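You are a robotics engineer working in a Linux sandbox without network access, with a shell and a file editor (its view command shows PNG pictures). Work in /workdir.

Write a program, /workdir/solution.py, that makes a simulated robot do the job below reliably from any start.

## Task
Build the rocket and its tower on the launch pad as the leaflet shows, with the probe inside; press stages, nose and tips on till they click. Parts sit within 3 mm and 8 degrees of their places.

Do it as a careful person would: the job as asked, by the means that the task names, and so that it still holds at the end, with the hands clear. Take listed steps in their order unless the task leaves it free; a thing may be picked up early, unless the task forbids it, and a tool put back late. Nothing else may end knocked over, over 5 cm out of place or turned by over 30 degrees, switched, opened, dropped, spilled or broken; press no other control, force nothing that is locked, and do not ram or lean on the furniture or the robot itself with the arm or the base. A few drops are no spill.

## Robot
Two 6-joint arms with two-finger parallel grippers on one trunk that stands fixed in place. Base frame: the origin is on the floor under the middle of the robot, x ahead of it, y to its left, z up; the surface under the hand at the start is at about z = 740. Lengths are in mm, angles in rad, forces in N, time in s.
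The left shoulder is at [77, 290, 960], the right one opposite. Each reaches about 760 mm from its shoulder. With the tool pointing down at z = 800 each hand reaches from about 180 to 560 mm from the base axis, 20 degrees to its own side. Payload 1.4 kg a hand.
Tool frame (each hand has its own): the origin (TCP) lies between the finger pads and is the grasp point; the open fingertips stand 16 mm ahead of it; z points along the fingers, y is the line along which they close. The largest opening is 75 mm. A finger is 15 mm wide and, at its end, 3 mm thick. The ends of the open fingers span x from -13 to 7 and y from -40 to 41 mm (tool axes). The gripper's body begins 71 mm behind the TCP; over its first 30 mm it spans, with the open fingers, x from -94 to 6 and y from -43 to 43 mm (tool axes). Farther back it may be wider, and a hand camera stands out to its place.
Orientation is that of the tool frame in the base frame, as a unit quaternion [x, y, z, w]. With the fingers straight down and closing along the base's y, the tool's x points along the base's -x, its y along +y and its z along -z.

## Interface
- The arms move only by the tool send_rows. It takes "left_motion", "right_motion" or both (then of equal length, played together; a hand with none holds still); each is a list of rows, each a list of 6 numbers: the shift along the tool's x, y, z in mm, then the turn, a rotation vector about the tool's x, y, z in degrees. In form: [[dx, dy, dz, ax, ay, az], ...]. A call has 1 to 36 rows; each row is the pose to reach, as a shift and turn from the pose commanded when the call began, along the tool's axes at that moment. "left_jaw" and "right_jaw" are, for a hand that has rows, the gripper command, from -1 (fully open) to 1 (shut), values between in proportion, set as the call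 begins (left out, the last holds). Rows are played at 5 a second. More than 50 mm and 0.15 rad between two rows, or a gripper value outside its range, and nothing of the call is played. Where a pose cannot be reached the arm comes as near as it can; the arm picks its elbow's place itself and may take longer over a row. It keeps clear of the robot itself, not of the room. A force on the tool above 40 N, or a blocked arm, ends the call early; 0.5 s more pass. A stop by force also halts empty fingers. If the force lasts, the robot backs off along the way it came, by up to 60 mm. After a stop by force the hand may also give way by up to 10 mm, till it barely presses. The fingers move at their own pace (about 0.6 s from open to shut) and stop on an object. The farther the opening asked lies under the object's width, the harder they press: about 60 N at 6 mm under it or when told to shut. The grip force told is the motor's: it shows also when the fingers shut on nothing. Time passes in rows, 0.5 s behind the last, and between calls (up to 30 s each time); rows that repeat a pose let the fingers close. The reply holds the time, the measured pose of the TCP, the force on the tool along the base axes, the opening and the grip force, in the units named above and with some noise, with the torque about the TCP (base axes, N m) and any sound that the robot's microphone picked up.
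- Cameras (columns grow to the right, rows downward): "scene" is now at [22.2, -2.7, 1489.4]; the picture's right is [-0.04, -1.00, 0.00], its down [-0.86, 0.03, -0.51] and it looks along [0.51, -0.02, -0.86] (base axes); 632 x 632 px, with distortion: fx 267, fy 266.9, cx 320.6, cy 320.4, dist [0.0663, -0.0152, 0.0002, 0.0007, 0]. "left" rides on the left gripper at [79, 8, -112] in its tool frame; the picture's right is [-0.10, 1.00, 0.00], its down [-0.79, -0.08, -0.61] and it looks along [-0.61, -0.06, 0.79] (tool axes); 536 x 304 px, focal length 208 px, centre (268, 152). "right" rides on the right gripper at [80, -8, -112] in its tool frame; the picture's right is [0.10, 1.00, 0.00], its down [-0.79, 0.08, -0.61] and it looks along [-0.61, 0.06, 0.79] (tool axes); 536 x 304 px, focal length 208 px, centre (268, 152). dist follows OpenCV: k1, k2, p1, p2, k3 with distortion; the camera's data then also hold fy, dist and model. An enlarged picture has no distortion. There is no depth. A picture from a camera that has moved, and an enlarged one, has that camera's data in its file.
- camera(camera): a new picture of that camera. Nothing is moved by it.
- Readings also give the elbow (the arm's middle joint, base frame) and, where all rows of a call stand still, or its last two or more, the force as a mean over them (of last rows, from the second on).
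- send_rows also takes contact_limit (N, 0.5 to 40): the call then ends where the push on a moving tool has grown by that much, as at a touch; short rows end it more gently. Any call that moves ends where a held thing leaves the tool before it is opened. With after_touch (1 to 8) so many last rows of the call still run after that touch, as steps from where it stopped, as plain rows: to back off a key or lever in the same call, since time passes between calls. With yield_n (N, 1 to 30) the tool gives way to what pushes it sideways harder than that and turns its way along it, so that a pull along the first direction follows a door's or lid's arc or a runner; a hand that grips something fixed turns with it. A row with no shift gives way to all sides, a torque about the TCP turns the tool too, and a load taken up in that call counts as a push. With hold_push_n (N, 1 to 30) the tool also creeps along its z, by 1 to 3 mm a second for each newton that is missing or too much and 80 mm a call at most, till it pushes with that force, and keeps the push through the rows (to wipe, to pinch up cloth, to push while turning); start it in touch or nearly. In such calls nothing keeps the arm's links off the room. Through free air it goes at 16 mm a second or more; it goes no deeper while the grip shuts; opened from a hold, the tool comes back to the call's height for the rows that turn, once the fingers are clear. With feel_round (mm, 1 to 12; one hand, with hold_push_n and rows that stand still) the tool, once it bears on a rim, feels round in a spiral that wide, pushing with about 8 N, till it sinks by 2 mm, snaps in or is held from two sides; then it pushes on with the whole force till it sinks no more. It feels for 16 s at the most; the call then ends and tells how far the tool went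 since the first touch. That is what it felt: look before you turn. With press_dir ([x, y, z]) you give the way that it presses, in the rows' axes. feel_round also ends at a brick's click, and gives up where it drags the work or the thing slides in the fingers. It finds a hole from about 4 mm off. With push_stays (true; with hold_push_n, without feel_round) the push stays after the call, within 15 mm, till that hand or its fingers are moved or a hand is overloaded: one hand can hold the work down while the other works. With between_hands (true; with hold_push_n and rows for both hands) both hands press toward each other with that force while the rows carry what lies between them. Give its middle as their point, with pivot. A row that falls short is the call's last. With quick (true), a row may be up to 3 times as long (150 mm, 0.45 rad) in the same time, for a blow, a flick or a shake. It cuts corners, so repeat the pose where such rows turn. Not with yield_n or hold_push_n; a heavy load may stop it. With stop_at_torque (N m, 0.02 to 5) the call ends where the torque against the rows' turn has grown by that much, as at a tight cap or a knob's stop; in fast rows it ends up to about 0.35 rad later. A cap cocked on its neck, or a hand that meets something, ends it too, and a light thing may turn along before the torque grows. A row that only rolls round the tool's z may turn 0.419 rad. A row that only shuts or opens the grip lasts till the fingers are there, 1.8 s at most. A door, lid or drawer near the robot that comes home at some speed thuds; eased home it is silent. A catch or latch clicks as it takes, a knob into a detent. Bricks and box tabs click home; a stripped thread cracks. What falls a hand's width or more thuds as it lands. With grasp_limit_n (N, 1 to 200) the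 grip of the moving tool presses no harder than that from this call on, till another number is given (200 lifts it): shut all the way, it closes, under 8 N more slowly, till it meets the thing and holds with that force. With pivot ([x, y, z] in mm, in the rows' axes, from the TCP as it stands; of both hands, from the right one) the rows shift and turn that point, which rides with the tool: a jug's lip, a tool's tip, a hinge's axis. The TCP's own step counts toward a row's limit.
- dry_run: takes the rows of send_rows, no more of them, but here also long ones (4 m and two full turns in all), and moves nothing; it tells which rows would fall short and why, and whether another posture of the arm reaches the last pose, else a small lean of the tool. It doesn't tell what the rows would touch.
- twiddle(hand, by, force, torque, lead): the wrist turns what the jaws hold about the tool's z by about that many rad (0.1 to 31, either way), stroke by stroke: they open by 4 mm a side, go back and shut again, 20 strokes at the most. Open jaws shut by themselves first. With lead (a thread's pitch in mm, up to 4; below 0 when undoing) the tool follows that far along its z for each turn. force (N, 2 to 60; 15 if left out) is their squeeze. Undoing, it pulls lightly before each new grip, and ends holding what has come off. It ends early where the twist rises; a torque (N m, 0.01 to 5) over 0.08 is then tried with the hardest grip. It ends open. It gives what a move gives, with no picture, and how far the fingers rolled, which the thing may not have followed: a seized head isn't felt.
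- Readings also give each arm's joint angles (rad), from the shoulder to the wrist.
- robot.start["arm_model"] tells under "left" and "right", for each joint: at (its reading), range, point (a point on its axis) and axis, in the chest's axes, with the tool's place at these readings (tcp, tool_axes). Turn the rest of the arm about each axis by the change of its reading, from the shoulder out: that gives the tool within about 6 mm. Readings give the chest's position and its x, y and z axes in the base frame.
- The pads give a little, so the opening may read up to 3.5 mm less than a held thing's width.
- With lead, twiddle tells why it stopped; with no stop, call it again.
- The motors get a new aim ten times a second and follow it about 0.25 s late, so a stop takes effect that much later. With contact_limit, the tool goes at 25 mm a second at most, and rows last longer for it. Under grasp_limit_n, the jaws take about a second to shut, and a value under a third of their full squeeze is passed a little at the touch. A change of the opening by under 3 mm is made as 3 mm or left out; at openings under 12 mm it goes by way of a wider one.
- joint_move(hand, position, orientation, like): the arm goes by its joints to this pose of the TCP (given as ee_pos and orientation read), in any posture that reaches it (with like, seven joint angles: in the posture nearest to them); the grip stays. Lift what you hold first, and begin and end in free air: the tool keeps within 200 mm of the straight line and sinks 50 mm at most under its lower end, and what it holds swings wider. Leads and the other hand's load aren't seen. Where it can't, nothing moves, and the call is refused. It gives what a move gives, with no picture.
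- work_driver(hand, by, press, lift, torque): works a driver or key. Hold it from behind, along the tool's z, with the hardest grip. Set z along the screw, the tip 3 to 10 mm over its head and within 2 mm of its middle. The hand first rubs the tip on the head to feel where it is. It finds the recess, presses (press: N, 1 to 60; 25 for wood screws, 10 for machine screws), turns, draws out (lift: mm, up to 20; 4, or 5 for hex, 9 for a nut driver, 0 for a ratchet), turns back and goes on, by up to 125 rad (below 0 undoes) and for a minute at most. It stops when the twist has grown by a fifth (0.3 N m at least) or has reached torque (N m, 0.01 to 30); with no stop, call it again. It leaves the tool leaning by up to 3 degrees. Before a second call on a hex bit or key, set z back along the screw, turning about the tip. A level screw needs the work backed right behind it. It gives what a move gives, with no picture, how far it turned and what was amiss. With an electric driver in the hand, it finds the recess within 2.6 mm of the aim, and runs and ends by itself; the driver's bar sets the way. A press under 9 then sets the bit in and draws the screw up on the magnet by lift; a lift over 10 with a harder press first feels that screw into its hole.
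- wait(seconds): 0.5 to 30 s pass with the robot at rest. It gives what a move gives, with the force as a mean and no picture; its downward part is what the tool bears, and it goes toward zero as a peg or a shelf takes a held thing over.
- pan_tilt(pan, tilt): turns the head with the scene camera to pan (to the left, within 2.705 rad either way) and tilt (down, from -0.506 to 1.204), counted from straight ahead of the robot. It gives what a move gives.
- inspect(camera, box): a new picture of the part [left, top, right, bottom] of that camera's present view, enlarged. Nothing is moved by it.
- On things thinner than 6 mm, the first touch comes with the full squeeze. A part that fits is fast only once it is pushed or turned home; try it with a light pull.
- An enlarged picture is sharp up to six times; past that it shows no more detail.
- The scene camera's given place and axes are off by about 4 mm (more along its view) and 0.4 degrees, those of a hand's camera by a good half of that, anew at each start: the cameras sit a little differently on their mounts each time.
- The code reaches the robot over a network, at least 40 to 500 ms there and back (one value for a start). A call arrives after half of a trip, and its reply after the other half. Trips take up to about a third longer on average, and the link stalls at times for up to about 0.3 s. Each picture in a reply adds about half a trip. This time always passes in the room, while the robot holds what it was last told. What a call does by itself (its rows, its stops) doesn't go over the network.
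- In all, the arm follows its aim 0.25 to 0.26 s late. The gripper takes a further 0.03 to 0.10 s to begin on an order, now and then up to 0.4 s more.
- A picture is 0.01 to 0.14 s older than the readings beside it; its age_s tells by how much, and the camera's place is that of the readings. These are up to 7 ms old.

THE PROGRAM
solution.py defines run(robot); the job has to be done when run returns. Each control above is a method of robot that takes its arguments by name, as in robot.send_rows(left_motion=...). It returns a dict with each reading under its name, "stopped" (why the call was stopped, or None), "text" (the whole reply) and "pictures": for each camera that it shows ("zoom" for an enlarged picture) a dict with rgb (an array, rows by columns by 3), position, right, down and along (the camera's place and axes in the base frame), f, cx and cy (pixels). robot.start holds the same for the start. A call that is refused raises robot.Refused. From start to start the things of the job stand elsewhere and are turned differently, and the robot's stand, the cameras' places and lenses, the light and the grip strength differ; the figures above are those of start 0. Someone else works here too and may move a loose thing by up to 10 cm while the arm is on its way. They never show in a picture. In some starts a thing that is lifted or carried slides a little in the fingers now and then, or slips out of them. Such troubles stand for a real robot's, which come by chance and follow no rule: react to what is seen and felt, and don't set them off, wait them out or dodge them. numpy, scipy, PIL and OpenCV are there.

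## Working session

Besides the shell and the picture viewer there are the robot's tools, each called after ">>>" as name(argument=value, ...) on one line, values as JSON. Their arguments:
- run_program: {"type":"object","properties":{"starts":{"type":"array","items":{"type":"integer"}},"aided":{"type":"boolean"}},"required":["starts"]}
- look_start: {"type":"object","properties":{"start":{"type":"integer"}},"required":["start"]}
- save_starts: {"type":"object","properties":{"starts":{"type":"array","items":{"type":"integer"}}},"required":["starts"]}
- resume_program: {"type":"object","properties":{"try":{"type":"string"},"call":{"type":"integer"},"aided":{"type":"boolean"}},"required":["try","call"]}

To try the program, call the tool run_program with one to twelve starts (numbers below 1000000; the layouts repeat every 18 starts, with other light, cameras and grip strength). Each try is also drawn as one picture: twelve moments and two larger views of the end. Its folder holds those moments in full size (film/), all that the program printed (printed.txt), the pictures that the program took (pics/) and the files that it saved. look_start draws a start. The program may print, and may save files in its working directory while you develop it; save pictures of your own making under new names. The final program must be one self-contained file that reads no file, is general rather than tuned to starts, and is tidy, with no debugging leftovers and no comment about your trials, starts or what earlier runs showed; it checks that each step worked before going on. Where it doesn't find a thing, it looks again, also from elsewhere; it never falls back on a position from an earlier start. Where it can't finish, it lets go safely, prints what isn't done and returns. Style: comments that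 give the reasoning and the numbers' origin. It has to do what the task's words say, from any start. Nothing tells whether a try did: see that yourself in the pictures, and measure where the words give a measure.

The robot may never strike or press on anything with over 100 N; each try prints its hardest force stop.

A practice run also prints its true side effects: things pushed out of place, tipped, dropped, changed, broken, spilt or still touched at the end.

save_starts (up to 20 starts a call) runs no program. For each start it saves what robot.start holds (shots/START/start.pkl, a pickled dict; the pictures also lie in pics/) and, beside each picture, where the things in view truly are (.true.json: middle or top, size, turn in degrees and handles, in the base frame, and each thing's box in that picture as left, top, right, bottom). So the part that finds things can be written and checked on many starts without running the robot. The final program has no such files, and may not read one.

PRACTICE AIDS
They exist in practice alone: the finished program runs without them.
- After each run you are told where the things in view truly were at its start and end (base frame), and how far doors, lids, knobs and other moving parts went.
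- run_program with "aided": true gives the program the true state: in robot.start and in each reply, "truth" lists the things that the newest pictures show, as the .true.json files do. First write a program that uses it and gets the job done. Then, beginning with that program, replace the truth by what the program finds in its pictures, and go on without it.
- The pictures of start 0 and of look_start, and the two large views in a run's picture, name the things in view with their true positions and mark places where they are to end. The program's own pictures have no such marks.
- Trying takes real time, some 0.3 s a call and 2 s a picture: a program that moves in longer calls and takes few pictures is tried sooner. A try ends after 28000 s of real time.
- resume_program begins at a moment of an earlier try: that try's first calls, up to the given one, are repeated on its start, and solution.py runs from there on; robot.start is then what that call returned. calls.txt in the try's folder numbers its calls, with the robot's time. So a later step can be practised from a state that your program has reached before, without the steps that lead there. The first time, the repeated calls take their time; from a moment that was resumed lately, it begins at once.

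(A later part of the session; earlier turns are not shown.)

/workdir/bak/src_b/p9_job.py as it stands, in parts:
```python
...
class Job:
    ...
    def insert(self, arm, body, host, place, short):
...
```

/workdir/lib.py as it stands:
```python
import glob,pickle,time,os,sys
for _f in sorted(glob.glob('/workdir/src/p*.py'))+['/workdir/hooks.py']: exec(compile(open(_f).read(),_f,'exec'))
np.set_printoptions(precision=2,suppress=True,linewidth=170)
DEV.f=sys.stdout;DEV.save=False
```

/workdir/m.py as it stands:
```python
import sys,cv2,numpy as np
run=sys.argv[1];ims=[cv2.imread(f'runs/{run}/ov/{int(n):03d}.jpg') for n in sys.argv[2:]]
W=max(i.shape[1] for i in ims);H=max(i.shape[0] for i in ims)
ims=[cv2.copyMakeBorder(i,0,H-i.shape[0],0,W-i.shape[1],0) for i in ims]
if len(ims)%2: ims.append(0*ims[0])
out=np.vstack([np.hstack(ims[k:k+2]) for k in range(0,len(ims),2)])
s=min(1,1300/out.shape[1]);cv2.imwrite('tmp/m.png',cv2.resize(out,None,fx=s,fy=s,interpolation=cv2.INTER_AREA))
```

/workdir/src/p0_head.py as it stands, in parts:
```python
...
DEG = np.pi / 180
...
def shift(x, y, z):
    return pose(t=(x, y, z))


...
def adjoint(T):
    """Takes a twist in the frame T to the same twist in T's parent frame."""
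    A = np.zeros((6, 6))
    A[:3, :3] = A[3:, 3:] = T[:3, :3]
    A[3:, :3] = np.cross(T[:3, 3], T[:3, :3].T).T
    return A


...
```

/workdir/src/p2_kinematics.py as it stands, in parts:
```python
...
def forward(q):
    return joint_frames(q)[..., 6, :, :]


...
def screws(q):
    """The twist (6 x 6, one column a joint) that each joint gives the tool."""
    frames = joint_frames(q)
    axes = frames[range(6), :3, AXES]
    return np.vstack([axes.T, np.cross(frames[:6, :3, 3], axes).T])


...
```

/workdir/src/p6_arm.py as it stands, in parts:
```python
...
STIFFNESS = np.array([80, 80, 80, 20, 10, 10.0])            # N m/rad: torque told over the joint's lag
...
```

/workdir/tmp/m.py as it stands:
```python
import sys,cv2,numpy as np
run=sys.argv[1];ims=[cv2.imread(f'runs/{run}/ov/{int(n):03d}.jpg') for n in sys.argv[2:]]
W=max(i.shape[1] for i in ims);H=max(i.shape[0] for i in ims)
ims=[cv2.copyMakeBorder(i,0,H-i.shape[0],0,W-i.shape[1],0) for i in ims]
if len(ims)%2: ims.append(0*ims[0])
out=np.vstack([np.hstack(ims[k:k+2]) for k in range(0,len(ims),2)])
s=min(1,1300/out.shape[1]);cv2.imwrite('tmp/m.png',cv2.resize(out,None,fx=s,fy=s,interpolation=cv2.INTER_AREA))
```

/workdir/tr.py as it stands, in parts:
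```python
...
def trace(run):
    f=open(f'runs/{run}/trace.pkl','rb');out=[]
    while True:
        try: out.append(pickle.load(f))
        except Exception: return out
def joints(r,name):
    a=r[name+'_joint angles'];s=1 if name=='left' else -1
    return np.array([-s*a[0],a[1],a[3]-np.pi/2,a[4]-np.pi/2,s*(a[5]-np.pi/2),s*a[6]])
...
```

```bash
cd /workdir && cat src/p2_kinematics.py tr.py
```

```text
# ---------------------------------------------------------------------------
# The arm: robot.start["arm_model"] in closed form. The joints q are the heading, three pitch
# joints, the wrist's roll and its twist; poses are in the frame of the first joint.
# ---------------------------------------------------------------------------

Q_MIN = np.array([-2.0, -1.5, -1.25, -3.1, -1.53, -2.05])   # the elbow stays 5 degrees from straight
Q_MAX = np.array([2.0, 2.05, 1.48, -0.075, 1.53, 2.05])
AXES = (2, 1, 1, 1, 0, 2)
LINKS = np.array([(20, 0, 0), (0, 0, 264), (245, 0, 60), (0, 0, -74), (0, 0, 0), (-44, 0, -166.3)], float)
FULL_OPENING = 75.0
TOOL_DOWN = np.diag([-1.0, 1.0, -1.0, 1.0])
PINCH = np.array([0.5, 0.0, 9.0])       # the middle of the fingers' last 15 mm, in the tool frame


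def joint_frames(q):
    """For joints (..., 6): the frames (..., 7, 4, 4) of the six joints and of the tool."""
    q = np.asarray(q, float)
    frames = np.empty(q.shape[:-1] + (7, 4, 4))
    T = np.broadcast_to(np.eye(4), q.shape[:-1] + (4, 4)).copy()
    for k, axis in enumerate(AXES):
        i, j = (axis + 1) % 3, (axis + 2) % 3
        c, s = np.cos(q[..., k, None]), np.sin(q[..., k, None])
        T[..., i], T[..., j] = c * T[..., i] + s * T[..., j], c * T[..., j] - s * T[..., i]
        frames[..., k, :, :] = T
        T[..., :3, 3] += T[..., :3, :3] @ LINKS[k]
    frames[..., 6, :, :] = T @ TOOL_DOWN
    return frames


def forward(q):
    return joint_frames(q)[..., 6, :, :]


def backward(T):
    """Joints for tool poses (..., 4, 4), elbow up; NaN where the arm is too short."""
    R = T[..., :3, :3] * np.diag(TOOL_DOWN)[:3]
    wrist = T[..., :3, 3] - R @ LINKS[5]
    heading = np.arctan2(wrist[..., 1], wrist[..., 0])
    c, s = np.cos(heading)[..., None], np.sin(heading)[..., None]
    ahead, aside = c * R[..., 0, :] + s * R[..., 1, :], c * R[..., 1, :] - s * R[..., 0, :]
    pitch = np.arctan2(ahead[..., 2], R[..., 2, 2])
    x = np.hypot(wrist[..., 0], wrist[..., 1]) - LINKS[0, 0] - LINKS[3, 2] * np.sin(pitch)
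    z = wrist[..., 2] - LINKS[3, 2] * np.cos(pitch)
    upper, fore = np.linalg.norm(LINKS[1:3], axis=1)
    with np.errstate(invalid='ignore'):
        bend = np.arccos((x * x + z * z - upper ** 2 - fore ** 2) / (2 * upper * fore))
    shoulder = np.arctan2(x, z) - np.arctan2(fore * np.sin(bend), upper + fore * np.cos(bend))
    elbow = bend - np.arctan2(LINKS[2, 0], LINKS[2, 2])
    return np.stack([heading, shoulder, elbow, pitch - shoulder - elbow,
                     -np.arcsin(np.clip(aside[..., 2], -1, 1)), np.arctan2(aside[..., 0], aside[..., 1])], -1)


def screws(q):
    """The twist (6 x 6, one column a joint) that each joint gives the tool."""
    frames = joint_frames(q)
    axes = frames[range(6), :3, AXES]
    return np.vstack([axes.T, np.cross(frames[:6, :3, 3], axes).T])


def gravity_torques(q):
    """About what each joint carries (N m), with half a kilogram to a kilogram and a half a link."""
    frames = joint_frames(q)
    places = frames[:, :3, 3]
    centres = np.vstack([(places[:4] + places[1:5]) / 2, places[4], apply(frames[6], (-40, 0, -100))])
    weights = 9.81 * np.array([0, 1.5, 1.0, 0.5, 0.4, 0.75])
    loads = np.c_[-centres[:, 1], centres[:, 0], np.zeros((6, 3)), -np.ones(6)] * weights[:, None]
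    return (screws(q).T * np.cumsum(loads[::-1], 0)[::-1]).sum(1) / 1000


def finger_back(z):
    """A finger is a wedge: straight at x = 7 on the camera's side, slanting on the other."""
    return np.interp(z, (-51, -39, 16), (-94, -60, -6))


def finger_thickness(z):
    return np.interp(z, (-60, 16), (27, 3))


def finger_balls():
    """Balls (x, y from the inner face, z, radius) that fill a finger."""
    balls = []
    for z, n in ((14.5, 3), (9, 4), (3, 4), (-4, 4), (-12, 4), (-21, 4), (-31, 4), (-43, 4), (-57, 5)):
        r = finger_thickness(z) / 2
        balls += [(x, r, z, r) for x in np.linspace(7.5 - 0.8 * r, finger_back(z) + 0.8 * r, n)]
    return np.array(balls)


FINGER_BALLS = finger_balls()
# The gripper's plate and motors, and the camera on its stalk (tool frame).
HAND_BALLS = np.array([(x, y, -80, 17) for x in (-4, -28, -52, -76) for y in (-30, 0, 30)]
                      + [(-46, 0, z, 34) for z in (-108, -138, -166)] + [(-70, 0, -98, 22)]
                      + [(x, 0, -115, 10) for x in (8, 26, 44, 62)] + [(83, 0, -120, 15)]
                      + [(x, y, z, 3) for x, z in ((99, -121), (88, -107)) for y in (-16, 0, 16)], float)
# Balls along the links: (joint frame, x, y, z, radius).
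LINK_BALLS = np.array([(3, 0, 0, 0, 48), (3, 0, 0, -45, 42), (3, 45, 0, -74, 38), (3, 80, 0, -74, 38)]
                      + [(2, x, 0, 60, 42) for x in (0, 50, 100, 150, 200)]
                      + [(1, 0, 0, z, 46) for z in (0, 60, 120, 180, 264)], float)


def hand_balls(tool, opening):
    """Centres (n, m, 3) and radii (m) of the balls that fill the hand at n tool poses."""
    local = np.zeros((len(tool), 2, len(FINGER_BALLS), 3)) + FINGER_BALLS[:, :3]
    local[..., 1] = (local[..., 1] + np.reshape(opening, (-1, 1, 1)) / 2) * [[1], [-1]]
    local = np.concatenate([local.reshape(len(tool), -1, 3), np.tile(HAND_BALLS[:, :3], (len(tool), 1, 1))], 1)
    return (local @ tool[:, :3, :3].transpose(0, 2, 1) + tool[:, None, :3, 3],
            np.r_[FINGER_BALLS[:, 3], FINGER_BALLS[:, 3], HAND_BALLS[:, 3]])


def link_balls(shoulder, q):
    frames = (shoulder @ joint_frames(q))[:, LINK_BALLS[:, 0].astype(int)]
    return np.einsum('nmij,mj->nmi', frames[..., :3, :3], LINK_BALLS[:, 1:4]) + frames[..., :3, 3], LINK_BALLS[:, 4]


FINGER_SHAPES = [Shape([Block([(x, side * y, z) for z in (16, -50) for x in (7.3, finger_back(max(z, -39)))
                               for y in (0, finger_thickness(z))], RUBBER),
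                        box((-94, 8), (0, side * 28), (-66, -44), UNKNOWN)]) for side in (1, -1)]
PALM_SHAPE = Shape([box((-94, 13), (-75, 75), (-90, -58), UNKNOWN)])


import pickle,numpy as np
def trace(run):
    f=open(f'runs/{run}/trace.pkl','rb');out=[]
    while True:
        try: out.append(pickle.load(f))
        except Exception: return out
def joints(r,name):
    a=r[name+'_joint angles'];s=1 if name=='left' else -1
    return np.array([-s*a[0],a[1],a[3]-np.pi/2,a[4]-np.pi/2,s*(a[5]-np.pi/2),s*a[6]])
if __name__=='__main__':
    import sys
    np.set_printoptions(precision=2,suppress=True,linewidth=200,formatter={'float':lambda x:'%6.2f'%x})
    D=np.pi/180
    for n,name,k,r,e in trace(sys.argv[1]):
        if e and int(sys.argv[2])<=n<=int(sys.argv[3]):
            arm,q0,aim0,path=e;q=joints(r,arm)
            print(n,arm[0],len(path),'want',(path[-1]-q0)/D,'lead',(path[max(-2,-len(path))]-path[-1])/D,'err',(q-path[-1])/D)
```

```bash
cd /workdir && cat > tmp/a.py <<'E'
import sys;sys.path.insert(0,'/workdir')
from tr import *
np.set_printoptions(precision=2,suppress=True,linewidth=200,formatter={'float':lambda x:'%5.1f'%x})
D=np.pi/180
for n,name,k,r,e in trace(sys.argv[1]):
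    if e and int(sys.argv[2])<=n<=int(sys.argv[3]):
        arm,q0,aim0,path=e;q=joints(r,arm)
        print(n,len(path),'q',q/D,'want',(path[-1]-q0)/D,'lead',(path[max(-2,-len(path))]-path[-1])/D,'err',(q-path[-1])/D)
E
cp tmp/a.py tj.py; python3 tj.py 026_start2 159 180; python3 tj.py 026_start2 706 737
```

```text
159 31 q [ 17.9  68.7 -61.9 -11.2  15.1 -106.5] want [-12.6   4.8 -23.1   0.9   8.0 -84.8] lead [ -0.0   1.3   1.0  -0.9   0.7  -0.8] err [ -0.1  -0.2   0.9  -0.1  -0.1  -0.2]
162 5 q [ 17.7  68.5 -58.2 -15.5  15.2 -106.3] want [ -0.6  -0.7   4.6  -4.7   0.2   0.2] lead [ -0.0  -2.2   0.8  -0.8   0.7   0.8] err [  0.3   0.5  -0.8   0.6  -0.2   0.0]
164 3 q [ 17.7  68.3 -59.2 -15.4  15.0 -107.1] want [ -0.3  -0.2   0.0   0.0  -0.4  -1.0] lead [  0.3  -2.4   0.0   0.0  -0.8  -0.7] err [  0.2  -0.2  -0.9   0.3   0.2   0.2]
165 4 q [ 17.8  70.1 -61.6 -14.2  14.6 -105.7] want [ -0.3   0.7   0.0   0.0  -0.4   1.5] lead [  0.3   1.4   0.0   0.0  -0.9   0.8] err [  0.3   1.1  -2.4   1.3  -0.0  -0.1]
166 3 q [ 17.8  70.0 -62.6 -13.1  14.7 -106.0] want [ -0.3   0.0   0.0   0.5   0.0  -0.4] lead [  0.3   0.0   0.0   0.5   0.0  -0.8] err [  0.3  -0.1  -1.0   0.6   0.1   0.1]
167 3 q [ 17.8  70.9 -64.8 -11.9  14.7 -106.2] want [ -0.3   0.6   0.0   0.0   0.0  -0.3] lead [  0.3   1.2   0.0   0.0   0.0  -0.9] err [  0.3   0.3  -2.2   1.2   0.1   0.1]
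168 4 q [ 17.7  73.8 -69.2  -9.8  14.3 -105.4] want [ -0.3   0.7   0.0   0.0  -0.2   0.7] lead [  0.3   1.1   0.0   0.0  -0.9   0.9] err [  0.2   2.2  -4.4   2.1  -0.2   0.1]
169 3 q [ 17.7  73.8 -70.9  -8.4  14.6 -105.6] want [ -0.3   0.0   0.0   0.6   0.5  -0.3] lead [  0.3   0.0   0.0   0.3   0.9  -0.9] err [  0.2   0.0  -1.7   0.8  -0.1   0.1]
170 4 q [ 17.7  75.0 -72.4  -7.8  14.8 -105.4] want [ -0.3   0.9   0.0   0.0   0.1   0.5] lead [  0.3   0.9   0.0   0.0   1.0   0.8] err [  0.2   0.3  -1.5   0.6   0.1  -0.3]
171 3 q [ 17.7  75.7 -73.9  -6.3  14.7 -105.7] want [ -0.3   0.0   0.8   0.0   0.0  -0.4] lead [  0.3   0.0   1.1   0.0   0.0  -0.9] err [  0.3   0.7  -2.3   1.5  -0.1   0.1]
172 5 q [ 17.7  76.7 -74.0  -5.3  14.9 -106.9] want [ -0.3   0.5   2.3   0.0   0.0  -1.0] lead [  0.3   0.8   1.3   0.0   0.0  -1.0] err [  0.2   0.6  -2.4   1.0   0.2  -0.2]
173 5 q [ 17.7  75.3 -71.2  -5.8  15.0 -106.9] want [ -0.3  -0.6   2.4   0.0   0.0   0.0] lead [  0.3  -2.3   1.5   0.0   0.0   0.0] err [  0.3  -0.9   0.4  -0.5   0.1  -0.0]
174 4 q [ 17.7  75.7 -72.8  -4.9  15.0 -106.8] want [ -0.3  -0.5   0.0   0.0   0.0   0.0] lead [  0.3  -2.1   0.0   0.0   0.0   0.0] err [  0.3   0.9  -1.6   0.9   0.0   0.1]
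175 4 q [ 17.6  76.0 -72.8  -6.1  14.8 -105.9] want [ -0.3   0.0   1.2  -2.2  -0.1   0.9] lead [  0.3   0.0   1.4  -1.0  -0.8   0.9] err [  0.2   0.3  -1.2   1.0  -0.0   0.0]
176 4 q [ 17.6  75.6 -72.1  -5.2  14.8 -105.9] want [ -0.3  -0.4   1.2   0.0   0.0   0.0] lead [  0.3  -2.4   1.6   0.0   0.0   0.0] err [  0.2   0.0  -0.5   0.9  -0.0  -0.0]
177 3 q [ 17.6  76.1 -73.1  -4.3  14.8 -105.9] want [ -0.3  -0.4   0.5   0.0   0.0   0.0] lead [  0.3  -2.4   1.8   0.0   0.0   0.0] err [  0.2   0.9  -1.5   0.8   0.0  -0.0]
178 4 q [ 17.6  74.6 -69.8  -4.6  14.8 -105.9] want [ -0.3  -0.4   1.5   0.0   0.0   0.0] lead [  0.3  -2.6   2.0   0.0   0.0   0.0] err [  0.2  -1.1   1.8  -0.3   0.0  -0.0]
179 4 q [ 17.6  74.5 -70.6  -4.4  14.8 -105.9] want [ -0.3  -0.6   0.0   0.0   0.0   0.0] lead [  0.3  -2.4   0.0   0.0   0.0   0.0] err [  0.2   0.5  -0.8   0.3   0.0   0.0]
180 5 q [ 17.6  75.5 -74.0  -6.7  14.8 -105.6] want [ -0.3   0.0   0.0  -3.9   0.0   0.2] lead [  0.3   0.0   0.0  -1.3   0.0   0.9] err [  0.2   1.0  -3.4   1.6  -0.0   0.1]
708 5 q [-33.0  52.1 -49.1 -40.7   1.4   0.8] want [ -0.3  -2.8   9.2  -6.5   0.1  -0.2] lead [  0.2  -2.3   0.6  -1.7   0.7  -1.0] err [  0.3   0.7  -0.4   0.6  -0.1  -0.1]
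709 4 q [-32.9  52.1 -50.4 -40.3   1.4   0.8] want [ -0.2  -0.5   0.0   0.0   0.0   0.0] lead [  0.2  -2.5   0.0   0.0   0.0   0.0] err [  0.3   0.5  -1.3   0.4  -0.0  -0.0]
710 4 q [-32.8  52.0 -51.5 -39.5  -0.3  -0.5] want [ -0.2   0.0   0.0   0.2  -1.4  -1.4] lead [  0.2   0.0   0.0   0.9  -0.8  -1.0] err [  0.4  -0.1  -1.1   0.6  -0.2   0.1]
711 4 q [-32.8  53.5 -52.1 -38.5  -0.4  -0.7] want [ -0.2   0.8   0.0   0.2   0.0  -0.2] lead [  0.2   1.3   0.0   0.7   0.0  -1.0] err [  0.3   0.7  -0.6   0.9  -0.1   0.0]
712 4 q [-32.7  52.7 -53.5 -38.2  -0.4  -0.7] want [ -0.2  -0.5   0.0   0.0   0.0   0.0] lead [  0.2  -2.7   0.0   0.0   0.0   0.0] err [  0.3  -0.3  -1.4   0.3  -0.0  -0.0]
713 4 q [-32.6  55.0 -55.0 -36.8  -1.0  -1.8] want [ -0.2   1.2   0.0   0.3  -0.5  -1.1] lead [  0.2   1.2   0.0   0.5  -0.7  -1.0] err [  0.4   1.2  -1.5   1.1  -0.1   0.0]
714 4 q [-32.6  55.0 -55.4 -36.0  -1.0  -1.8] want [ -0.2  -0.5   0.0   0.0   0.0   0.0] lead [  0.2  -2.6   0.0   0.0   0.0   0.0] err [  0.3   0.5  -0.4   0.8   0.0   0.0]
715 4 q [-32.6  54.4 -56.8 -35.6  -1.1  -1.8] want [ -0.2  -0.4   0.0   0.0   0.0   0.0] lead [  0.2  -2.8   0.0   0.0   0.0   0.0] err [  0.3  -0.2  -1.4   0.4  -0.1   0.0]
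716 4 q [-32.5  56.5 -59.5 -34.7  -1.9  -2.9] want [ -0.2   1.0   0.0   0.0  -0.7  -1.1] lead [  0.2   1.0   0.0   0.0  -0.6  -1.0] err [  0.3   1.1  -2.7   0.9  -0.1  -0.0]
717 3 q [-32.6  56.5 -59.9 -33.9  -1.8  -3.1] want [ -0.2  -0.4   1.2   0.0   0.0  -0.1] lead [  0.2  -2.7   0.8   0.0   0.0  -1.0] err [  0.2   0.4  -1.6   0.8   0.0  -0.1]
718 3 q [-32.5  57.5 -62.5 -32.7  -2.3  -3.7] want [ -0.2   0.4   0.0   0.2  -0.3  -0.7] lead [  0.2   0.8   0.0   0.4  -0.6  -1.0] err [  0.3   0.6  -2.6   0.9  -0.1   0.0]
719 4 q [-32.5  60.1 -65.4 -29.9  -2.4  -4.0] want [ -0.2   0.0   1.2   0.0   0.0  -0.6] lead [  0.2   0.0   1.0   0.0   0.0  -1.0] err [  0.3   2.6  -4.1   2.8  -0.1   0.3]
720 4 q [-32.4  59.3 -69.0 -28.4  -2.5  -4.0] want [ -0.2  -0.5   0.0   0.0   0.0   0.0] lead [  0.2  -2.9   0.0   0.0   0.0   0.0] err [  0.3  -0.3  -3.5   1.5  -0.1   0.0]
721 5 q [-32.2  59.9 -66.0 -29.5  -3.2  -5.1] want [ -0.2   0.0   4.1  -2.0  -0.6  -0.9] lead [  0.2   0.0   1.3  -1.9  -0.5  -1.1] err [  0.4   0.6  -1.2   0.9  -0.1  -0.2]
722 3 q [-32.2  60.9 -69.7 -28.8  -3.6  -5.8] want [ -0.2   0.0   0.0  -0.4  -0.6  -0.9] lead [  0.2   0.0   0.0  -2.1  -0.5  -1.0] err [  0.3   1.0  -3.7   1.1   0.2   0.2]
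723 4 q [-32.2  62.3 -71.3 -26.9  -4.3  -6.3] want [ -0.2   0.0   2.0   0.0  -0.5  -0.5] lead [  0.2   0.0   1.5   0.0  -0.6  -1.1] err [  0.2   1.4  -3.6   1.9  -0.2   0.0]
724 3 q [-32.1  64.1 -75.1 -24.8  -4.3  -7.0] want [ -0.2   0.0   0.3   0.0   0.0  -0.7] lead [  0.2   0.0   1.8   0.0   0.0  -1.1] err [  0.3   1.8  -4.1   2.1  -0.0   0.1]
725 5 q [-32.1  63.4 -72.6 -25.9  -4.4  -6.6] want [ -0.2   0.3   3.5   0.0   0.0   0.3] lead [  0.2   0.7   2.0   0.0   0.0   0.3] err [  0.3  -1.0  -1.0  -1.1  -0.1   0.1]
726 4 q [-32.0  64.3 -74.0 -24.9  -4.8  -7.5] want [ -0.2   0.0   1.0   0.0  -0.2  -0.9] lead [  0.2   0.0   2.2   0.0  -0.5  -1.1] err [  0.3   0.9  -2.4   1.0  -0.2  -0.0]
727 8 q [-32.0  63.0 -70.8 -26.8  -5.2  -7.5] want [ -0.2   0.6   2.4   0.0   0.0   0.0] lead [  0.2   0.9   2.5   0.0   0.0   0.0] err [  0.3  -1.9   0.8  -1.9  -0.4   0.0]
728 4 q [-31.9  63.3 -71.4 -27.1  -5.5  -7.5] want [ -0.0   1.4   3.0  -0.4   0.2  -0.0] lead [  0.0   0.0   0.0   0.0   0.0   0.0] err [  0.1  -1.0  -3.6   0.1  -0.5   0.0]
729 4 q [-31.8  64.7 -74.1 -26.1  -5.6  -7.5] want [ -0.0   2.2   3.6   0.3   0.4  -0.0] lead [  0.0   0.0   0.0   0.0   0.0   0.0] err [  0.1  -0.8  -6.2   0.7  -0.5   0.1]
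730 4 q [-31.8  64.3 -73.0 -27.4  -5.6  -7.4] want [ -0.0   3.1   4.0   1.0   0.5  -0.0] lead [  0.0   0.0   0.0   0.0   0.0   0.0] err [  0.1  -3.5  -3.0  -2.3  -0.5   0.1]
731 5 q [-31.7  64.4 -72.6 -28.6  -5.6  -7.4] want [ -0.0   4.4   4.8   2.2   0.7  -0.1] lead [  0.0   0.0   0.0   0.0   0.0   0.0] err [  0.1  -4.3  -4.4  -3.3  -0.7   0.1]
732 13 q [-31.6  67.0 -78.5 -26.2  -5.8  -7.4] want [ -0.0   0.7   0.4   0.5   0.1  -0.0] lead [  0.0   0.0   0.0   0.0   0.0   0.0] err [  0.1   1.9  -6.3   1.9  -0.3   0.0]
734 10 q [-33.2  69.4 -88.3 -20.3   1.8   0.5] want [ -2.1 -18.7  36.2 -20.1   7.9   8.2] lead [ -0.5  -2.7   2.5  -2.4   0.9   0.3] err [  0.5  21.1 -46.0  26.0  -0.3  -0.2]
736 17 q [-33.2  69.0 -80.6 -23.0   1.2   0.5] want [ -0.2   3.2  16.5   2.9  -0.4   0.0] lead [  0.2   0.9   2.5   0.4  -0.4   0.0] err [  0.3  -3.7  -9.0  -5.7  -0.2   0.0]
```

```bash
cd /workdir && cat > t41.py <<'E'
from lib import *
from tr import trace,joints
run=sys.argv[1]
T=trace(run)
for name in('left','right'):
    side=1 if name=='left' else -1;base=shift(60,300*side,960);rows=[]
    for n,nm,k,r,e in T:
        if nm=='joint_move' and k['hand']==name: rows.append((n,None));continue
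        if e and e[0]==name and not r['stopped']:
            q=joints(r,name);aim=e[3][-1];F=forward(q)
            J=adjoint(shift(*-F[:3,3]))@screws(q)
            tau=J[:3].T@np.array(r[name+'_moment'])+J[3:].T@np.array(r[name+'_contact_force'])/1000
            if np.linalg.norm(r[name+'_contact_force'])<8 and q[2]>-.7: rows.append((n,aim,q,tau))
    # fit E in windows
    seg=[]
    def flush():
        if len(seg)<8: return
        A=np.vstack([STIFFNESS[:,None]*np.linalg.inv(screws(a)) for n,a,q,t in seg])
        b=np.concatenate([-t-STIFFNESS*(a-q) for n,a,q,t in seg]);w=np.tile(1/np.array([.3,.3,.2,.1,.03,.03]),len(seg))
        x=np.linalg.lstsq(A*w[:,None],b*w,rcond=None)[0]
        at=np.mean([forward(a)[:3,3] for n,a,q,t in seg],0)
        print(name,seg[0][0],seg[-1][0],len(seg),'E turn',x[:3]/DEG,'shift at tool',x[3:]+np.cross(x[:3],at),'rms',(b-A@x).reshape(-1,6).std(0))
    for r in rows:
        if r[1] is None: flush();seg=[];print('  resync',r[0]);continue
        seg.append(r)
        if len(seg)>=40: flush();seg=[]
    flush()
E
python3 t41.py 026_start2 | head -40;python3 t41.py 026_start7 | head -40
```

```text
left 1 229 40 E turn [ 0.23 -0.01 -0.01] shift at tool [-0.6   0.69  0.74] rms [0.32 0.64 0.61 0.44 0.1  0.04]
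left 230 351 40 E turn [-0.04  0.34  0.07] shift at tool [-1.3   0.47 -0.39] rms [0.34 0.81 0.58 0.33 0.09 0.05]
left 353 470 40 E turn [0.12 0.65 0.11] shift at tool [-2.61  1.   -2.27] rms [0.41 0.92 0.78 0.53 0.13 0.07]
left 471 703 24 E turn [-0.04  0.48  0.36] shift at tool [-2.08  0.98 -1.08] rms [0.33 0.59 0.39 0.45 0.13 0.06]
  resync 737
  resync 745
  resync 753
  resync 759
  resync 762
  resync 770
  resync 778
left 792 810 13 E turn [0.16 0.51 0.19] shift at tool [ 0.8   2.08 -0.88] rms [0.27 0.5  0.67 0.49 0.26 0.05]
  resync 817
left 818 915 40 E turn [-0.03 -0.11  0.02] shift at tool [-0.38 -0.33  1.62] rms [0.41 0.89 0.5  0.5  0.11 0.05]
left 917 1079 40 E turn [-0.01  0.18  0.08] shift at tool [-0.08  0.31 -0.28] rms [0.36 0.58 0.55 0.48 0.12 0.05]
left 1083 1245 40 E turn [0.01 0.21 0.03] shift at tool [-0.41  0.33 -0.61] rms [0.32 0.5  0.5  0.39 0.09 0.05]
left 1249 1397 40 E turn [0.04 0.4  0.1 ] shift at tool [-0.91  0.64 -1.15] rms [0.33 0.5  0.45 0.47 0.08 0.05]
left 1402 1448 13 E turn [-0.22  0.21  0.07] shift at tool [ 0.16  0.31 -0.77] rms [0.41 0.36 0.45 0.29 0.13 0.05]
right 2 259 40 E turn [ 0.11 -0.19 -0.06] shift at tool [0.65 0.45 0.9 ] rms [0.37 0.58 0.44 0.47 0.1  0.05]
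right 260 378 40 E turn [ 0.13 -0.63  0.1 ] shift at tool [2.18 1.3  3.14] rms [0.37 0.65 0.65 0.55 0.09 0.05]
right 379 479 17 E turn [-0.04 -0.26 -0.03] shift at tool [1.17 0.48 1.2 ] rms [0.35 0.47 0.38 0.22 0.12 0.04]
  resync 503
right 509 662 40 E turn [ 0.06 -0.17 -0.09] shift at tool [0.55 0.38 0.1 ] rms [0.4  0.73 0.59 0.45 0.11 0.04]
right 663 1148 40 E turn [ 0.25  0.35 -0.18] shift at tool [-1.08  0.68 -0.84] rms [0.38 0.49 0.44 0.34 0.11 0.06]
right 1152 1430 40 E turn [ 0.32  0.65 -0.19] shift at tool [-2.02  0.81 -1.24] rms [0.34 0.39 0.35 0.33 0.1  0.04]
left 1 186 40 E turn [-0.03 -0.03  0.06] shift at tool [ 0.1  -0.13  1.02] rms [0.33 0.66 0.48 0.32 0.1  0.07]
left 188 310 22 E turn [-0.69  0.04 -0.08] shift at tool [-0.39 -2.39  2.23] rms [0.28 0.71 0.59 0.35 0.13 0.06]
  resync 311
left 314 495 40 E turn [0.19 0.04 0.01] shift at tool [-0.65  0.8   0.29] rms [0.37 0.72 0.54 0.38 0.11 0.05]
left 497 588 40 E turn [ 0.24  0.24 -0.02] shift at tool [-1.38  0.63 -1.11] rms [0.24 0.7  0.6  0.52 0.1  0.06]
left 589 697 40 E turn [ 0.13  0.15 -0.01] shift at tool [-0.56  0.41 -0.77] rms [0.3  0.75 0.91 0.48 0.08 0.05]
left 698 711 11 E turn [-0.16  0.27 -0.01] shift at tool [-1.15 -0.4  -0.65] rms [0.23 0.58 0.44 0.34 0.07 0.07]
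right 2 81 40 E turn [ 0.08  0.03 -0.09] shift at tool [ 0.1  -0.08  0.16] rms [0.28 0.47 0.38 0.28 0.1  0.04]
right 82 169 40 E turn [-0.02 -0.03 -0.02] shift at tool [ 0.13 -0.25  1.69] rms [0.32 0.6  0.59 0.39 0.11 0.05]
right 170 264 40 E turn [-0.14  0.02  0.05] shift at tool [-0.34 -0.08  0.62] rms [0.29 0.5  0.49 0.32 0.07 0.04]
right 266 361 40 E turn [ 0.06 -0.09  0.07] shift at tool [-0.22  0.79  1.16] rms [0.29 0.55 0.45 0.23 0.11 0.04]
right 362 430 40 E turn [-0.09  0.28  0.11] shift at tool [-1.35  0.35 -0.18] rms [0.36 0.76 0.47 0.45 0.11 0.11]
right 432 653 40 E turn [-0.16  0.11  0.03] shift at tool [-0.8  -0.05 -0.16] rms [0.35 0.57 0.55 0.35 0.11 0.05]
right 656 741 37 E turn [-0.03 -0.   -0.08] shift at tool [-1.1   0.53  0.72] rms [0.34 0.54 0.52 0.36 0.13 0.06]
```

```bash
cd /workdir && sed -n '708,712p' runs/026_start2/calls.txt | cut -c1-400; cat > tmp/a.py <<'E'
import sys;sys.path.insert(0,'/workdir')
from tr import *
T=trace('026_start2')
for n,name,k,r,e in T:
    if n in(709,737): print(name,k,'\n',r['text'],'\n',list(r))
import collections
print(collections.Counter((name) for n,name,k,r,e in T))
c=0
for (n,name,k,r,e),(n2,name2,k2,r2,e2) in zip(T,T[1:]):
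    if name2=='joint_move' and 'clock' in r: print(n2,r2['clock']-r['clock'],end='; ')
E
python3 tmp/a.py
```

```text
708 1241.7 s send_rows
709 1243.2 s send_rows
710 1244.6 s send_rows
711 1246.0 s send_rows
712 1247.5 s send_rows
send_rows {'left_motion': [[-12.474200449037198, 4.187486549463937, -17.4392285587831, -0.13436551079672202, -1.8691898313766622, -0.2651626474142716], [-14.042444969881501, 4.21724536598842, -19.554888892057647, -0.13114543616182628, -2.1345003183003297, -0.2712546528542094], [-14.042444969881501, 4.21724536598842, -19.554888892057647, -0.13114543616182628, -2.1345003183003297, -0.2712546528542094], [1.133490493805425, 1.3795732796237186, 0.031248514175103992, -0.005878475667364011, 0.3620487596016539, -0.01816170655671822]]} 
 clock: 1243.2
left_ee_pos: [557.6, -17.9, 959.6]
left_orientation: [0.257, 0.908, -0.085, 0.319]
left_contact_force: [0.9, 0.5, 0.1]
left_moment: [0.0, -0.04, -0.01]
left_gripper_width: 20.4
left_finger_force: 56.0
left_joint angles: [0.574, 0.909, 0.0, 0.691, 0.867, 1.595, 0.014]
left_elbow: [251.9, 176.1, 1122.1]
right_ee_pos: [144.9, -525.9, 1037.4]
right_orientation: [0.567, 0.814, -0.071, 0.101]
right_contact_force: [-0.5, -0.2, 1.6]
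right_moment: [0.04, 0.02, 0.0]
right_gripper_width: 66.0
right_finger_force: 0.1
right_joint angles: [-1.211, -0.152, 0.0, 1.721, 1.325, 1.574, 0.005]
right_elbow: [53.1, -281.2, 1221.1]
left joints allow a turn about the tool's z of: [2.094, -2.094]
chest position: [-0.1, -0.2, 959.9]
chest axes: [[1.0, 0.0, 0.0], [0.0, 1.0, 0.0], [0.0, 0.0, 1.0]]
head pan, tilt: [0.0, 0.948]
stops so far: 1 
 ['stopped', 'text', 'clock', 'left_ee_pos', 'left_orientation', 'left_contact_force', 'left_moment', 'left_gripper_width', 'left_finger_force', 'left_joint angles', 'left_elbow', 'right_ee_pos', 'right_orientation', 'right_contact_force', 'right_moment', 'right_gripper_width', 'right_finger_force', 'right_joint angles', 'right_elbow', "left joints allow a turn about the tool's z of", 'chest position', 'chest axes', 'head pan, tilt', 'stops so far', 'truth']
joint_move {'hand': 'left', 'position': [559.3811212143031, -22.56556244718422, 939.7319539871845], 'orientation': [0.2657048344237568, 0.9171047197320441, -0.0760566161916446, 0.2872895145015385]} 
 clock: 1288.2
left_ee_pos: [562.0, -24.7, 945.1]
left_orientation: [0.265, 0.914, -0.078, 0.298]
left_contact_force: [-3.0, 2.4, 1.0]
left_moment: [0.0, 0.04, 0.01]
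left_gripper_width: 20.6
left_finger_force: 55.6
left_joint angles: [0.579, 1.218, 0.0, 0.122, 1.175, 1.595, 0.009]
left_elbow: [284.0, 152.9, 1050.9]
right_ee_pos: [144.9, -525.5, 1036.8]
right_orientation: [0.566, 0.815, -0.071, 0.1]
right_contact_force: [0.3, -1.2, 0.7]
right_moment: [-0.01, 0.01, -0.03]
right_gripper_width: 66.0
right_finger_force: 0.1
right_joint angles: [-1.21, -0.152, 0.0, 1.724, 1.323, 1.574, 0.003]
right_elbow: [53.1, -281.2, 1221.1]
chest position: [-0.2, -0.2, 959.9]
chest axes: [[1.0, 0.0, 0.0001], [0.0, 1.0, 0.0], [-0.0001, 0.0, 1.0]]
head pan, tilt: [0.0, 0.948]
stops so far: 1 
 ['stopped', 'text', 'clock', 'left_ee_pos', 'left_orientation', 'left_contact_force', 'left_moment', 'left_gripper_width', 'left_finger_force', 'left_joint angles', 'left_elbow', 'right_ee_pos', 'right_orientation', 'right_contact_force', 'right_moment', 'right_gripper_width', 'right_finger_force', 'right_joint angles', 'right_elbow', 'chest position', 'chest axes', 'head pan, tilt', 'stops so far', 'truth']
Counter({'send_rows': 884, 'inspect': 353, 'camera': 201, 'joint_move': 9, 'pan_tilt': 1})
503 0.8000000000000682; 737 1.0; 745 1.0; 753 1.0; 759 1.1000000000001364; 762 1.099999999999909; 770 1.1000000000001364; 778 0.8999999999998636; 817 0.7999999999999545; 
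```

```bash
cd /workdir && sed -n '778,812p;1022,1040p;165,194p' runs/026_start5/log.txt | grep -v "travel\|pic err\|orient" | cut -c1-190;  python3 m.py 026_start5 166 167 170 171
```

```text
      pic 37 padd:433/0.84/0.3 taill:427/0.66/0.1
    slid [-0.26 -0.35 12.53] [-0.21  0.06 -0.19] F [-3.6, -0.4, 3.0]
    hover [ 0.23 -0.42 -0.08  1.82 -0.23] 2.9 False
      pic 38 padd:447/0.85/0.4 taill:425/0.66/0.2
    hover [ 0.23 -0.49 -0.08  1.9  -0.36] 2.61 True
    hover [ 0.3   0.2  -0.01 -1.25 -0.83] 2.8 False
    hover [ 0.52 -0.55 -0.12  2.95  1.27] 0.64 False
    hover [ 0.62 -0.48 -0.13  2.7   1.09] 9.63 False
    hover [ 0.27  0.17  0.21 -0.67 -0.3 ] 9.62 False
    hover [ 0.26  0.05  0.17 -0.15 -0.11] 7.73 False
      pic 39 padd:497/0.85/0.4 taill:429/0.58/0.2
    hover [ 0.29  0.05  0.21 -0.31  0.24] 7.72 True
    landed [-0.34 -0.5  12.15] [-0.17  0.01 -0.22] F [-2.3, -0.9, 0.2]
    slide 4 [-0.63 -0.84 11.67] [-0.21  0.01 -0.12] F [3.3, 0.4, 7.7]
    slide 6 [-0.65 -1.29 11.21] [-0.18 -0.03 -0.2 ] F [3.3, 1.0, 10.0]
    slide 8 [-1.1  -0.61 10.54] [-0.24 -0.   -0.13] F [2.2, 1.3, 11.8]
    slide 11 [-1.44 -1.6   9.58] [-0.26 -0.1  -0.21] F [-2.0, -0.4, 13.9]
      pic 40 padd:448/0.84/0.3 taill:427/0.65/0.2
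    slid [-0.4  -0.47 12.54] [ 0.02 -0.37 -0.15] F [-2.2, 0.3, 2.3]
!! SETBACK the tail does not go in
      pic 41 padd:229/0.94/1.3 boosr:35/0.95/0.2 lowek:111/0.83/0.2 collr:64/0.99/0.1 uppek:161/0.96/0.2 probe:35/0.94/0.2 nosee:74/0.88/0.2 taill:236/0.65/0.3
      pic 165 padd:316/0.66/0.6 boosr:118/0.79/0.8 tipp:64/0.92/0.4
    left [0.2  0.09 0.05] [ 0.06 -0.14 -0.  ] F [3.8, 2.2, 0.2]
== step 12 pick tip right cost 15.61 lean -25 at [ 419. -254.  759.] seat short 0 t 1049 call 566
      pic 166 padd:108/0.59/1.0 rackk:351/0.96/1.7 finn:13/0.54/0.1 finn:20/0.88/0.2 taill:13/1.00/0.2 boosr:62/0.90/0.2 tipp:47/0.19/0.3
      pic 167 tipp:92/0.17/1.9
!! SETBACK the tip is not where it was
      pic 168 padd:124/0.79/1.0 rackk:369/0.90/1.5 finn:21/0.71/0.1 boosr:72/0.86/0.3 tipp:24/0.83/0.3 tipp:48/0.28/0.3 collr:12/1.00/0.2
      pic 169 padd:124/0.79/1.0 rackk:261/0.91/1.0 finn:21/0.71/0.1 boosr:72/0.86/0.3 tipp:24/0.83/0.3 tipp:31/0.66/0.4 lowek:176/0.86/0.5 collr:68/0.97/0.3 uppek:139/0.95/0.5 probe:39/0.73/
== step 12 pick tip right cost 15.5 lean -24 at [ 419. -255.  759.] seat short 0 t 1080 call 582
      pic 170 padd:125/0.46/0.7 rackk:348/0.96/0.6 boosr:64/0.94/0.4 tipp:47/0.24/0.2
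      pic 171 tipp:93/0.10/1.4
!! SETBACK the tip is not where it was
      pic 172 padd:123/0.61/0.9 rackk:379/0.86/1.8 finn:20/0.63/0.1 boosr:66/0.82/0.4 tipp:26/0.76/0.2 tipp:48/0.31/0.3 collr:15/0.93/0.2
  found tip [ 412.83 -255.34  740.  ] 1.0 was [ 404.43 -250.43  754.07]
== step 12 pick tip right cost 1.86 lean 22 at [ 411. -253.  761.] seat short 0 t 1091 call 587
      pic 173 padd:51/0.97/0.4 finn:17/0.70/0.1 boosr:94/0.90/0.5 tipp:39/0.92/0.3 towem:82/0.80/0.6
      pic 174 tipp:77/0.82/1.0
  gripped 23.0 after 1 [-0.68 -0.25 -0.04  0.45 -0.7  -1.02]
      pic 175 tipp:65/0.88/1.0
  lifted True [ 0.06 -0.46 -0.02 -0.85  0.24  0.26] 23.0
== step 12 deliver tip right cost 1.16 lean 21 at [ 527. -156.  841.] seat short 0 t 1101 call 595
      pic 176 padd:201/0.76/0.5 finn:47/0.94/0.0 finn:70/0.68/0.2 finn:21/0.93/0.0 taill:143/0.76/0.2 boosr:31/0.94/0.1 boosr:13/0.92/0.1 boosr:116/0.84/0.2 boosr:149/0.82/0.4 tipp:34/1.00/0
      pic 177 padd:208/0.81/0.6 finn:90/0.36/0.3 finn:108/0.52/0.3 finn:56/0.97/0.2 taill:332/0.84/0.5 boosr:88/0.95/0.5 boosr:32/0.91/0.4 boosr:198/0.79/0.8 boosr:214/0.75/0.4 tipp:70/0.99/
    left [ 0.06  0.03 -0.21] [ 0.18  0.3  -0.01] F [5.0, 1.4, 1.4]
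== step 16 pick probe right cost 1.45 lean 38 at [455. 131. 767.] seat short 0 t 1617 call 781
      pic 211 probe:74/0.00/0.0 nosee:156/0.73/0.8 tower:54/0.96/0.2
      pic 212 probe:138/0.00/0.0
!! SETBACK the probe is not where it was
      pic 213 probe:63/0.00/0.0 nosee:116/0.78/1.2 tower:90/0.83/0.3
  found probe [507.92 127.   740.  ] 1.0 was [458.18 134.84 740.03]
== step 16 pick probe right cost 1.6 lean 38 at [504. 124. 767.] seat short 0 t 1625 call 786
      pic 214 padd:45/0.35/0.4 probe:70/0.91/0.9 nosee:166/0.83/0.5 tower:82/1.00/0.4
      pic 215 probe:136/0.84/1.6
  gripped 20.7 after 1 [-0.82  0.06 -0.26 -2.3  -1.94  0.27]
      pic 216 probe:124/0.84/1.1
```

View /workdir/tmp/m.png

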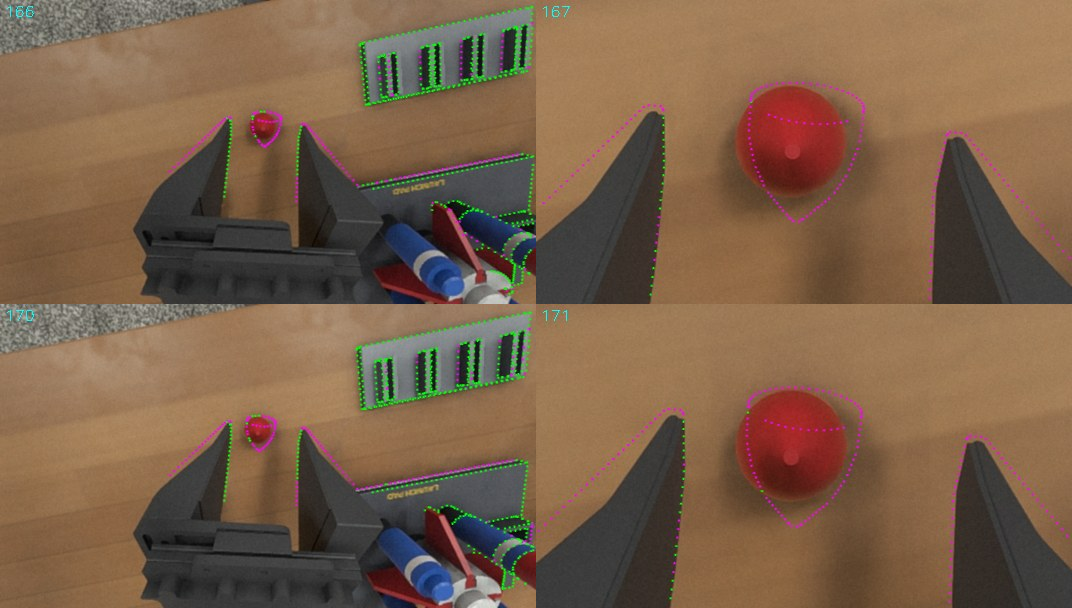

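```bash
cd /workdir && sed -n '362,462p' runs/026_start0/log.txt | grep -v "travel\|orient" | cut -c1-150;  python3 m.py 026_start0 85 88 90 91
```

```text
      pic 78 padd:275/0.79/0.3 finn:58/0.86/0.2 finn:55/0.71/0.3 taill:269/0.94/0.3 finn:38/0.81/0.1
      pic err fin [1.47 1.61 0.27] tilt 0.16 0
    hover [ 0.37 -0.57 -0.15  2.57 -0.14] 3.99 True
    hover [ 0.33 -0.01 -0.09 -0.13 -0.83] 5.76 False
    hover [ 0.46  0.04  0.01 -0.37 -0.08] 5.91 False
    slid fin 0.71 0.88 [-0.21  0.78  0.14 -1.72 -0.24  1.2 ]
      pic 79 padd:275/0.80/0.6 finn:59/0.82/0.2 finn:60/0.63/0.2 taill:290/0.94/0.2 finn:38/0.88/0.4
      pic err fin [3.13 0.83 0.95] tilt 1.45 1
    hover [ 0.32  0.7  -0.07 -1.88  0.12] 7.23 True
    hover [ 0.28 -0.09  0.23  2.1   1.38] 4.46 False
    hover [-0.03  0.4   0.31 -0.57  0.23] 6.25 False
    hover [ 0.01  0.19 -0.45  0.05 -0.88] 5.83 False
    hover [ 0.09  0.27 -0.4  -0.18 -0.55] 5.94 False
      pic 80 padd:277/0.80/0.2 finn:58/0.86/0.1 finn:55/0.71/0.2 taill:277/0.95/0.2 finn:35/0.75/0.3
      pic err fin [4.01 1.52 0.68] tilt 1.12 0
    hover [-0.02  0.41 -0.52 -0.96 -1.05] 5.81 True
    hover [ 0.16  0.31  0.05 -0.34  0.99] 5.03 False
    hover [-0.    0.21 -0.12  0.01  0.19] 4.74 False
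      pic 81 padd:276/0.80/0.5 finn:58/0.79/0.1 finn:56/0.71/0.3 taill:271/0.96/0.2 finn:32/0.80/0.2
      pic err fin [4.67 1.42 0.63] tilt 1.13 0
    hover [-0.06  0.55 -0.17 -0.88  0.  ] 4.76 True
    hover [ 0.05  0.16 -0.26  0.88  0.62] 3.58 False
    hover [-0.02  0.29 -0.26  0.35  0.26] 4.06 False
      pic 82 padd:275/0.79/0.6 finn:58/0.77/0.1 finn:55/0.68/0.2 taill:261/0.95/0.2 finn:37/0.76/0.2
      pic err fin [5.18 1.14 0.9 ] tilt 1.1 1
    hover [-0.07  0.6  -0.26 -0.58  0.13] 4.02 True
!! SETBACK the fin has slid in the fingers
    slid fin 0.76 0.99 [-0.13 -0.3   0.1   0.44 -0.08 -1.11]
      pic 83 padd:172/0.93/0.3 finn:46/0.98/0.1 finn:44/0.83/0.2 taill:240/0.96/0.3 boosr:64/0.98/0.1 tipp:14/1.00/0.1 tipp:21/1.00/0.0 collr:22/1.00/
      pic err fin [ 4.22  1.08 -0.65] tilt 1.3 0
== step 4 deliver fin right cost 0.29 lean 36 at [454. -68. 802.] seat short 0 t 467 call 288
      pic 84 padd:190/0.90/0.6 finn:44/0.92/0.1 finn:43/0.77/0.1 taill:223/0.94/0.4 boosr:95/0.97/0.3 tipp:14/1.00/0.2 tipp:21/1.00/0.0 collr:56/1.00/
      pic err fin [ 4.83  1.38 -0.21] tilt 0.45 1
      pic 85 padd:275/0.81/0.1 finn:62/0.91/0.2 finn:60/0.73/0.2 taill:331/0.94/0.3 finn:39/0.91/0.2
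      pic err fin [ 4.92  1.44 -0.41] tilt 0.83 1
    hover [ 0.26 -0.49  0.36  0.67  2.07] 6.2 False
      pic 86 padd:278/0.79/0.6 finn:59/0.77/0.1 finn:59/0.73/0.2 taill:287/0.94/0.2 finn:41/0.84/0.2
      pic err fin [ 4.98  1.62 -0.67] tilt 0.1 2
    hover [ 0.42 -0.56  0.25  0.42  2.25] 6.08 True
    hover [ 0.06 -0.42  0.12 -0.65  0.7 ] 6.55 False
    hover [ 0.07 -0.61 -0.51 -0.06 -0.23] 6.23 False
      pic 87 padd:280/0.80/0.6 finn:59/0.84/0.1 finn:58/0.70/0.2 taill:282/0.95/0.2 finn:37/0.85/0.3
      pic err fin [ 5.98  1.15 -0.77] tilt 0.38 2
    hover [ 0.08 -0.53 -0.59 -0.62 -0.69] 6.0 True
    hover [-0.11 -0.67 -0.12  0.42 -0.05] 5.34 False
      pic 88 padd:280/0.81/0.4 finn:58/0.89/0.1 finn:57/0.69/0.2 taill:273/0.95/0.2 finn:39/0.91/0.3
      pic err fin [ 5.36  1.86 -1.58] tilt 0.57 2
    hover [-0.09 -0.27 -0.27 -0.26 -0.45] 5.27 True
    landed [ 0.02 -0.05 38.24] [ 0.05 -0.45  0.32] F [0.4, 1.4, -0.1]
    slide 4 [ 1.05 -0.29 36.54] [-0.02 -0.7   0.46] F [-1.0, 0.6, 6.4]
    slide 4 [ 1.14 -0.78 36.4 ] [-0.06 -0.64  0.45] F [-0.5, -0.7, 7.5]
    slide 6 [ 1.24 -1.4  36.  ] [-0.29 -0.45  0.6 ] F [-1.7, 0.8, 11.4]
    slide 8 [ 1.54 -1.3  35.15] [-0.38 -0.32  0.55] F [-4.1, -0.8, 13.3]
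    slide 11 [ 1.79 -1.82 34.53] [-0.46 -0.12  0.71] F [-4.8, -2.7, 16.9]
      pic 89 padd:275/0.79/0.4 finn:57/0.70/0.1 finn:53/0.69/0.2 taill:223/0.97/0.4 finn:39/0.91/0.3
      pic err fin [ 6.52  1.47 -1.66] tilt 0.91 1
    slid [-0.86 -1.09 37.34] [-0.48  0.69  0.52] F [-1.1, 0.0, 2.6]
    slide 8 [ 0.76 -1.79 35.46] [-0.61  0.59  0.69] F [-2.1, -0.6, 13.0]
    slide 8 [ 0.55 -1.43 35.28] [-0.6   0.59  0.65] F [-2.3, -1.2, 12.6]
    slide 12 [ 0.63 -1.25 34.46] [-0.77  0.78  0.7 ] F [-3.8, -1.0, 18.9]
    slide 16 [ 1.68 -0.89 33.12] [-0.83  1.04  0.86] F [-4.4, -2.0, 21.7]
      pic 90 padd:276/0.79/0.3 finn:58/0.68/0.3 finn:53/0.69/0.3 taill:226/0.97/0.8 finn:39/0.91/0.2
      pic err fin [ 6.08  1.45 -1.23] tilt 2.48 0
    slid [-1.93 -1.29 37.3 ] [-1.01  2.18  0.69] F [-0.5, 0.4, 4.6]
      pic 91 padd:305/0.89/1.7 taill:618/0.92/1.6 finn:145/0.38/0.4
      pic 92 padd:255/0.99/0.3 rackk:132/0.80/0.5 finn:93/0.38/0.1 finn:22/0.93/0.1 finn:14/0.99/0.0 finn:19/0.99/0.1 taill:139/0.91/0.2 boosr:99/0.99
      pic err tower arm [1.2  0.93 0.24] tilt 0.0 0
      pic 93 padd:214/0.90/0.8 taill:262/0.81/1.2 finn:135/0.20/0.5
      pic 94 padd:216/1.00/0.7 rackk:255/0.89/0.4 finn:94/0.37/0.1 finn:25/0.95/0.1 finn:15/0.81/0.1 finn:21/0.99/0.1 taill:134/0.85/0.5 boosr:107/0.9
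      pic err tower arm [1.15 0.93 0.24] tilt 0.0 0
      pic 95 padd:296/0.81/0.8 taill:255/0.78/1.6 finn:137/0.23/0.6
      pic 96 padd:276/0.75/0.6 rackk:86/0.98/0.3 finn:89/0.37/0.2 finn:34/0.98/0.1 finn:33/0.84/0.1 taill:186/0.92/0.6 boosr:95/0.99/0.3 tipp:22/1.00/
      pic err tower arm [1.16 0.93 0.24] tilt 0.0 0
      pic 97 padd:470/0.76/0.5 taill:385/0.85/1.7 finn:136/0.20/0.6
!! SETBACK the fin is not where it was let go
      pic 98 padd:205/1.00/0.3 rackk:267/0.88/0.2 finn:91/0.38/0.2 finn:22/1.00/0.1 finn:22/0.99/0.1 taill:127/0.90/0.4 boosr:107/0.98/0.3 tipp:21/1.0
      pic err tower arm [1.15 0.91 0.24] tilt 0.0 0
      pic 99 padd:267/0.81/0.4 taill:243/0.83/1.3 finn:153/0.27/1.0
```

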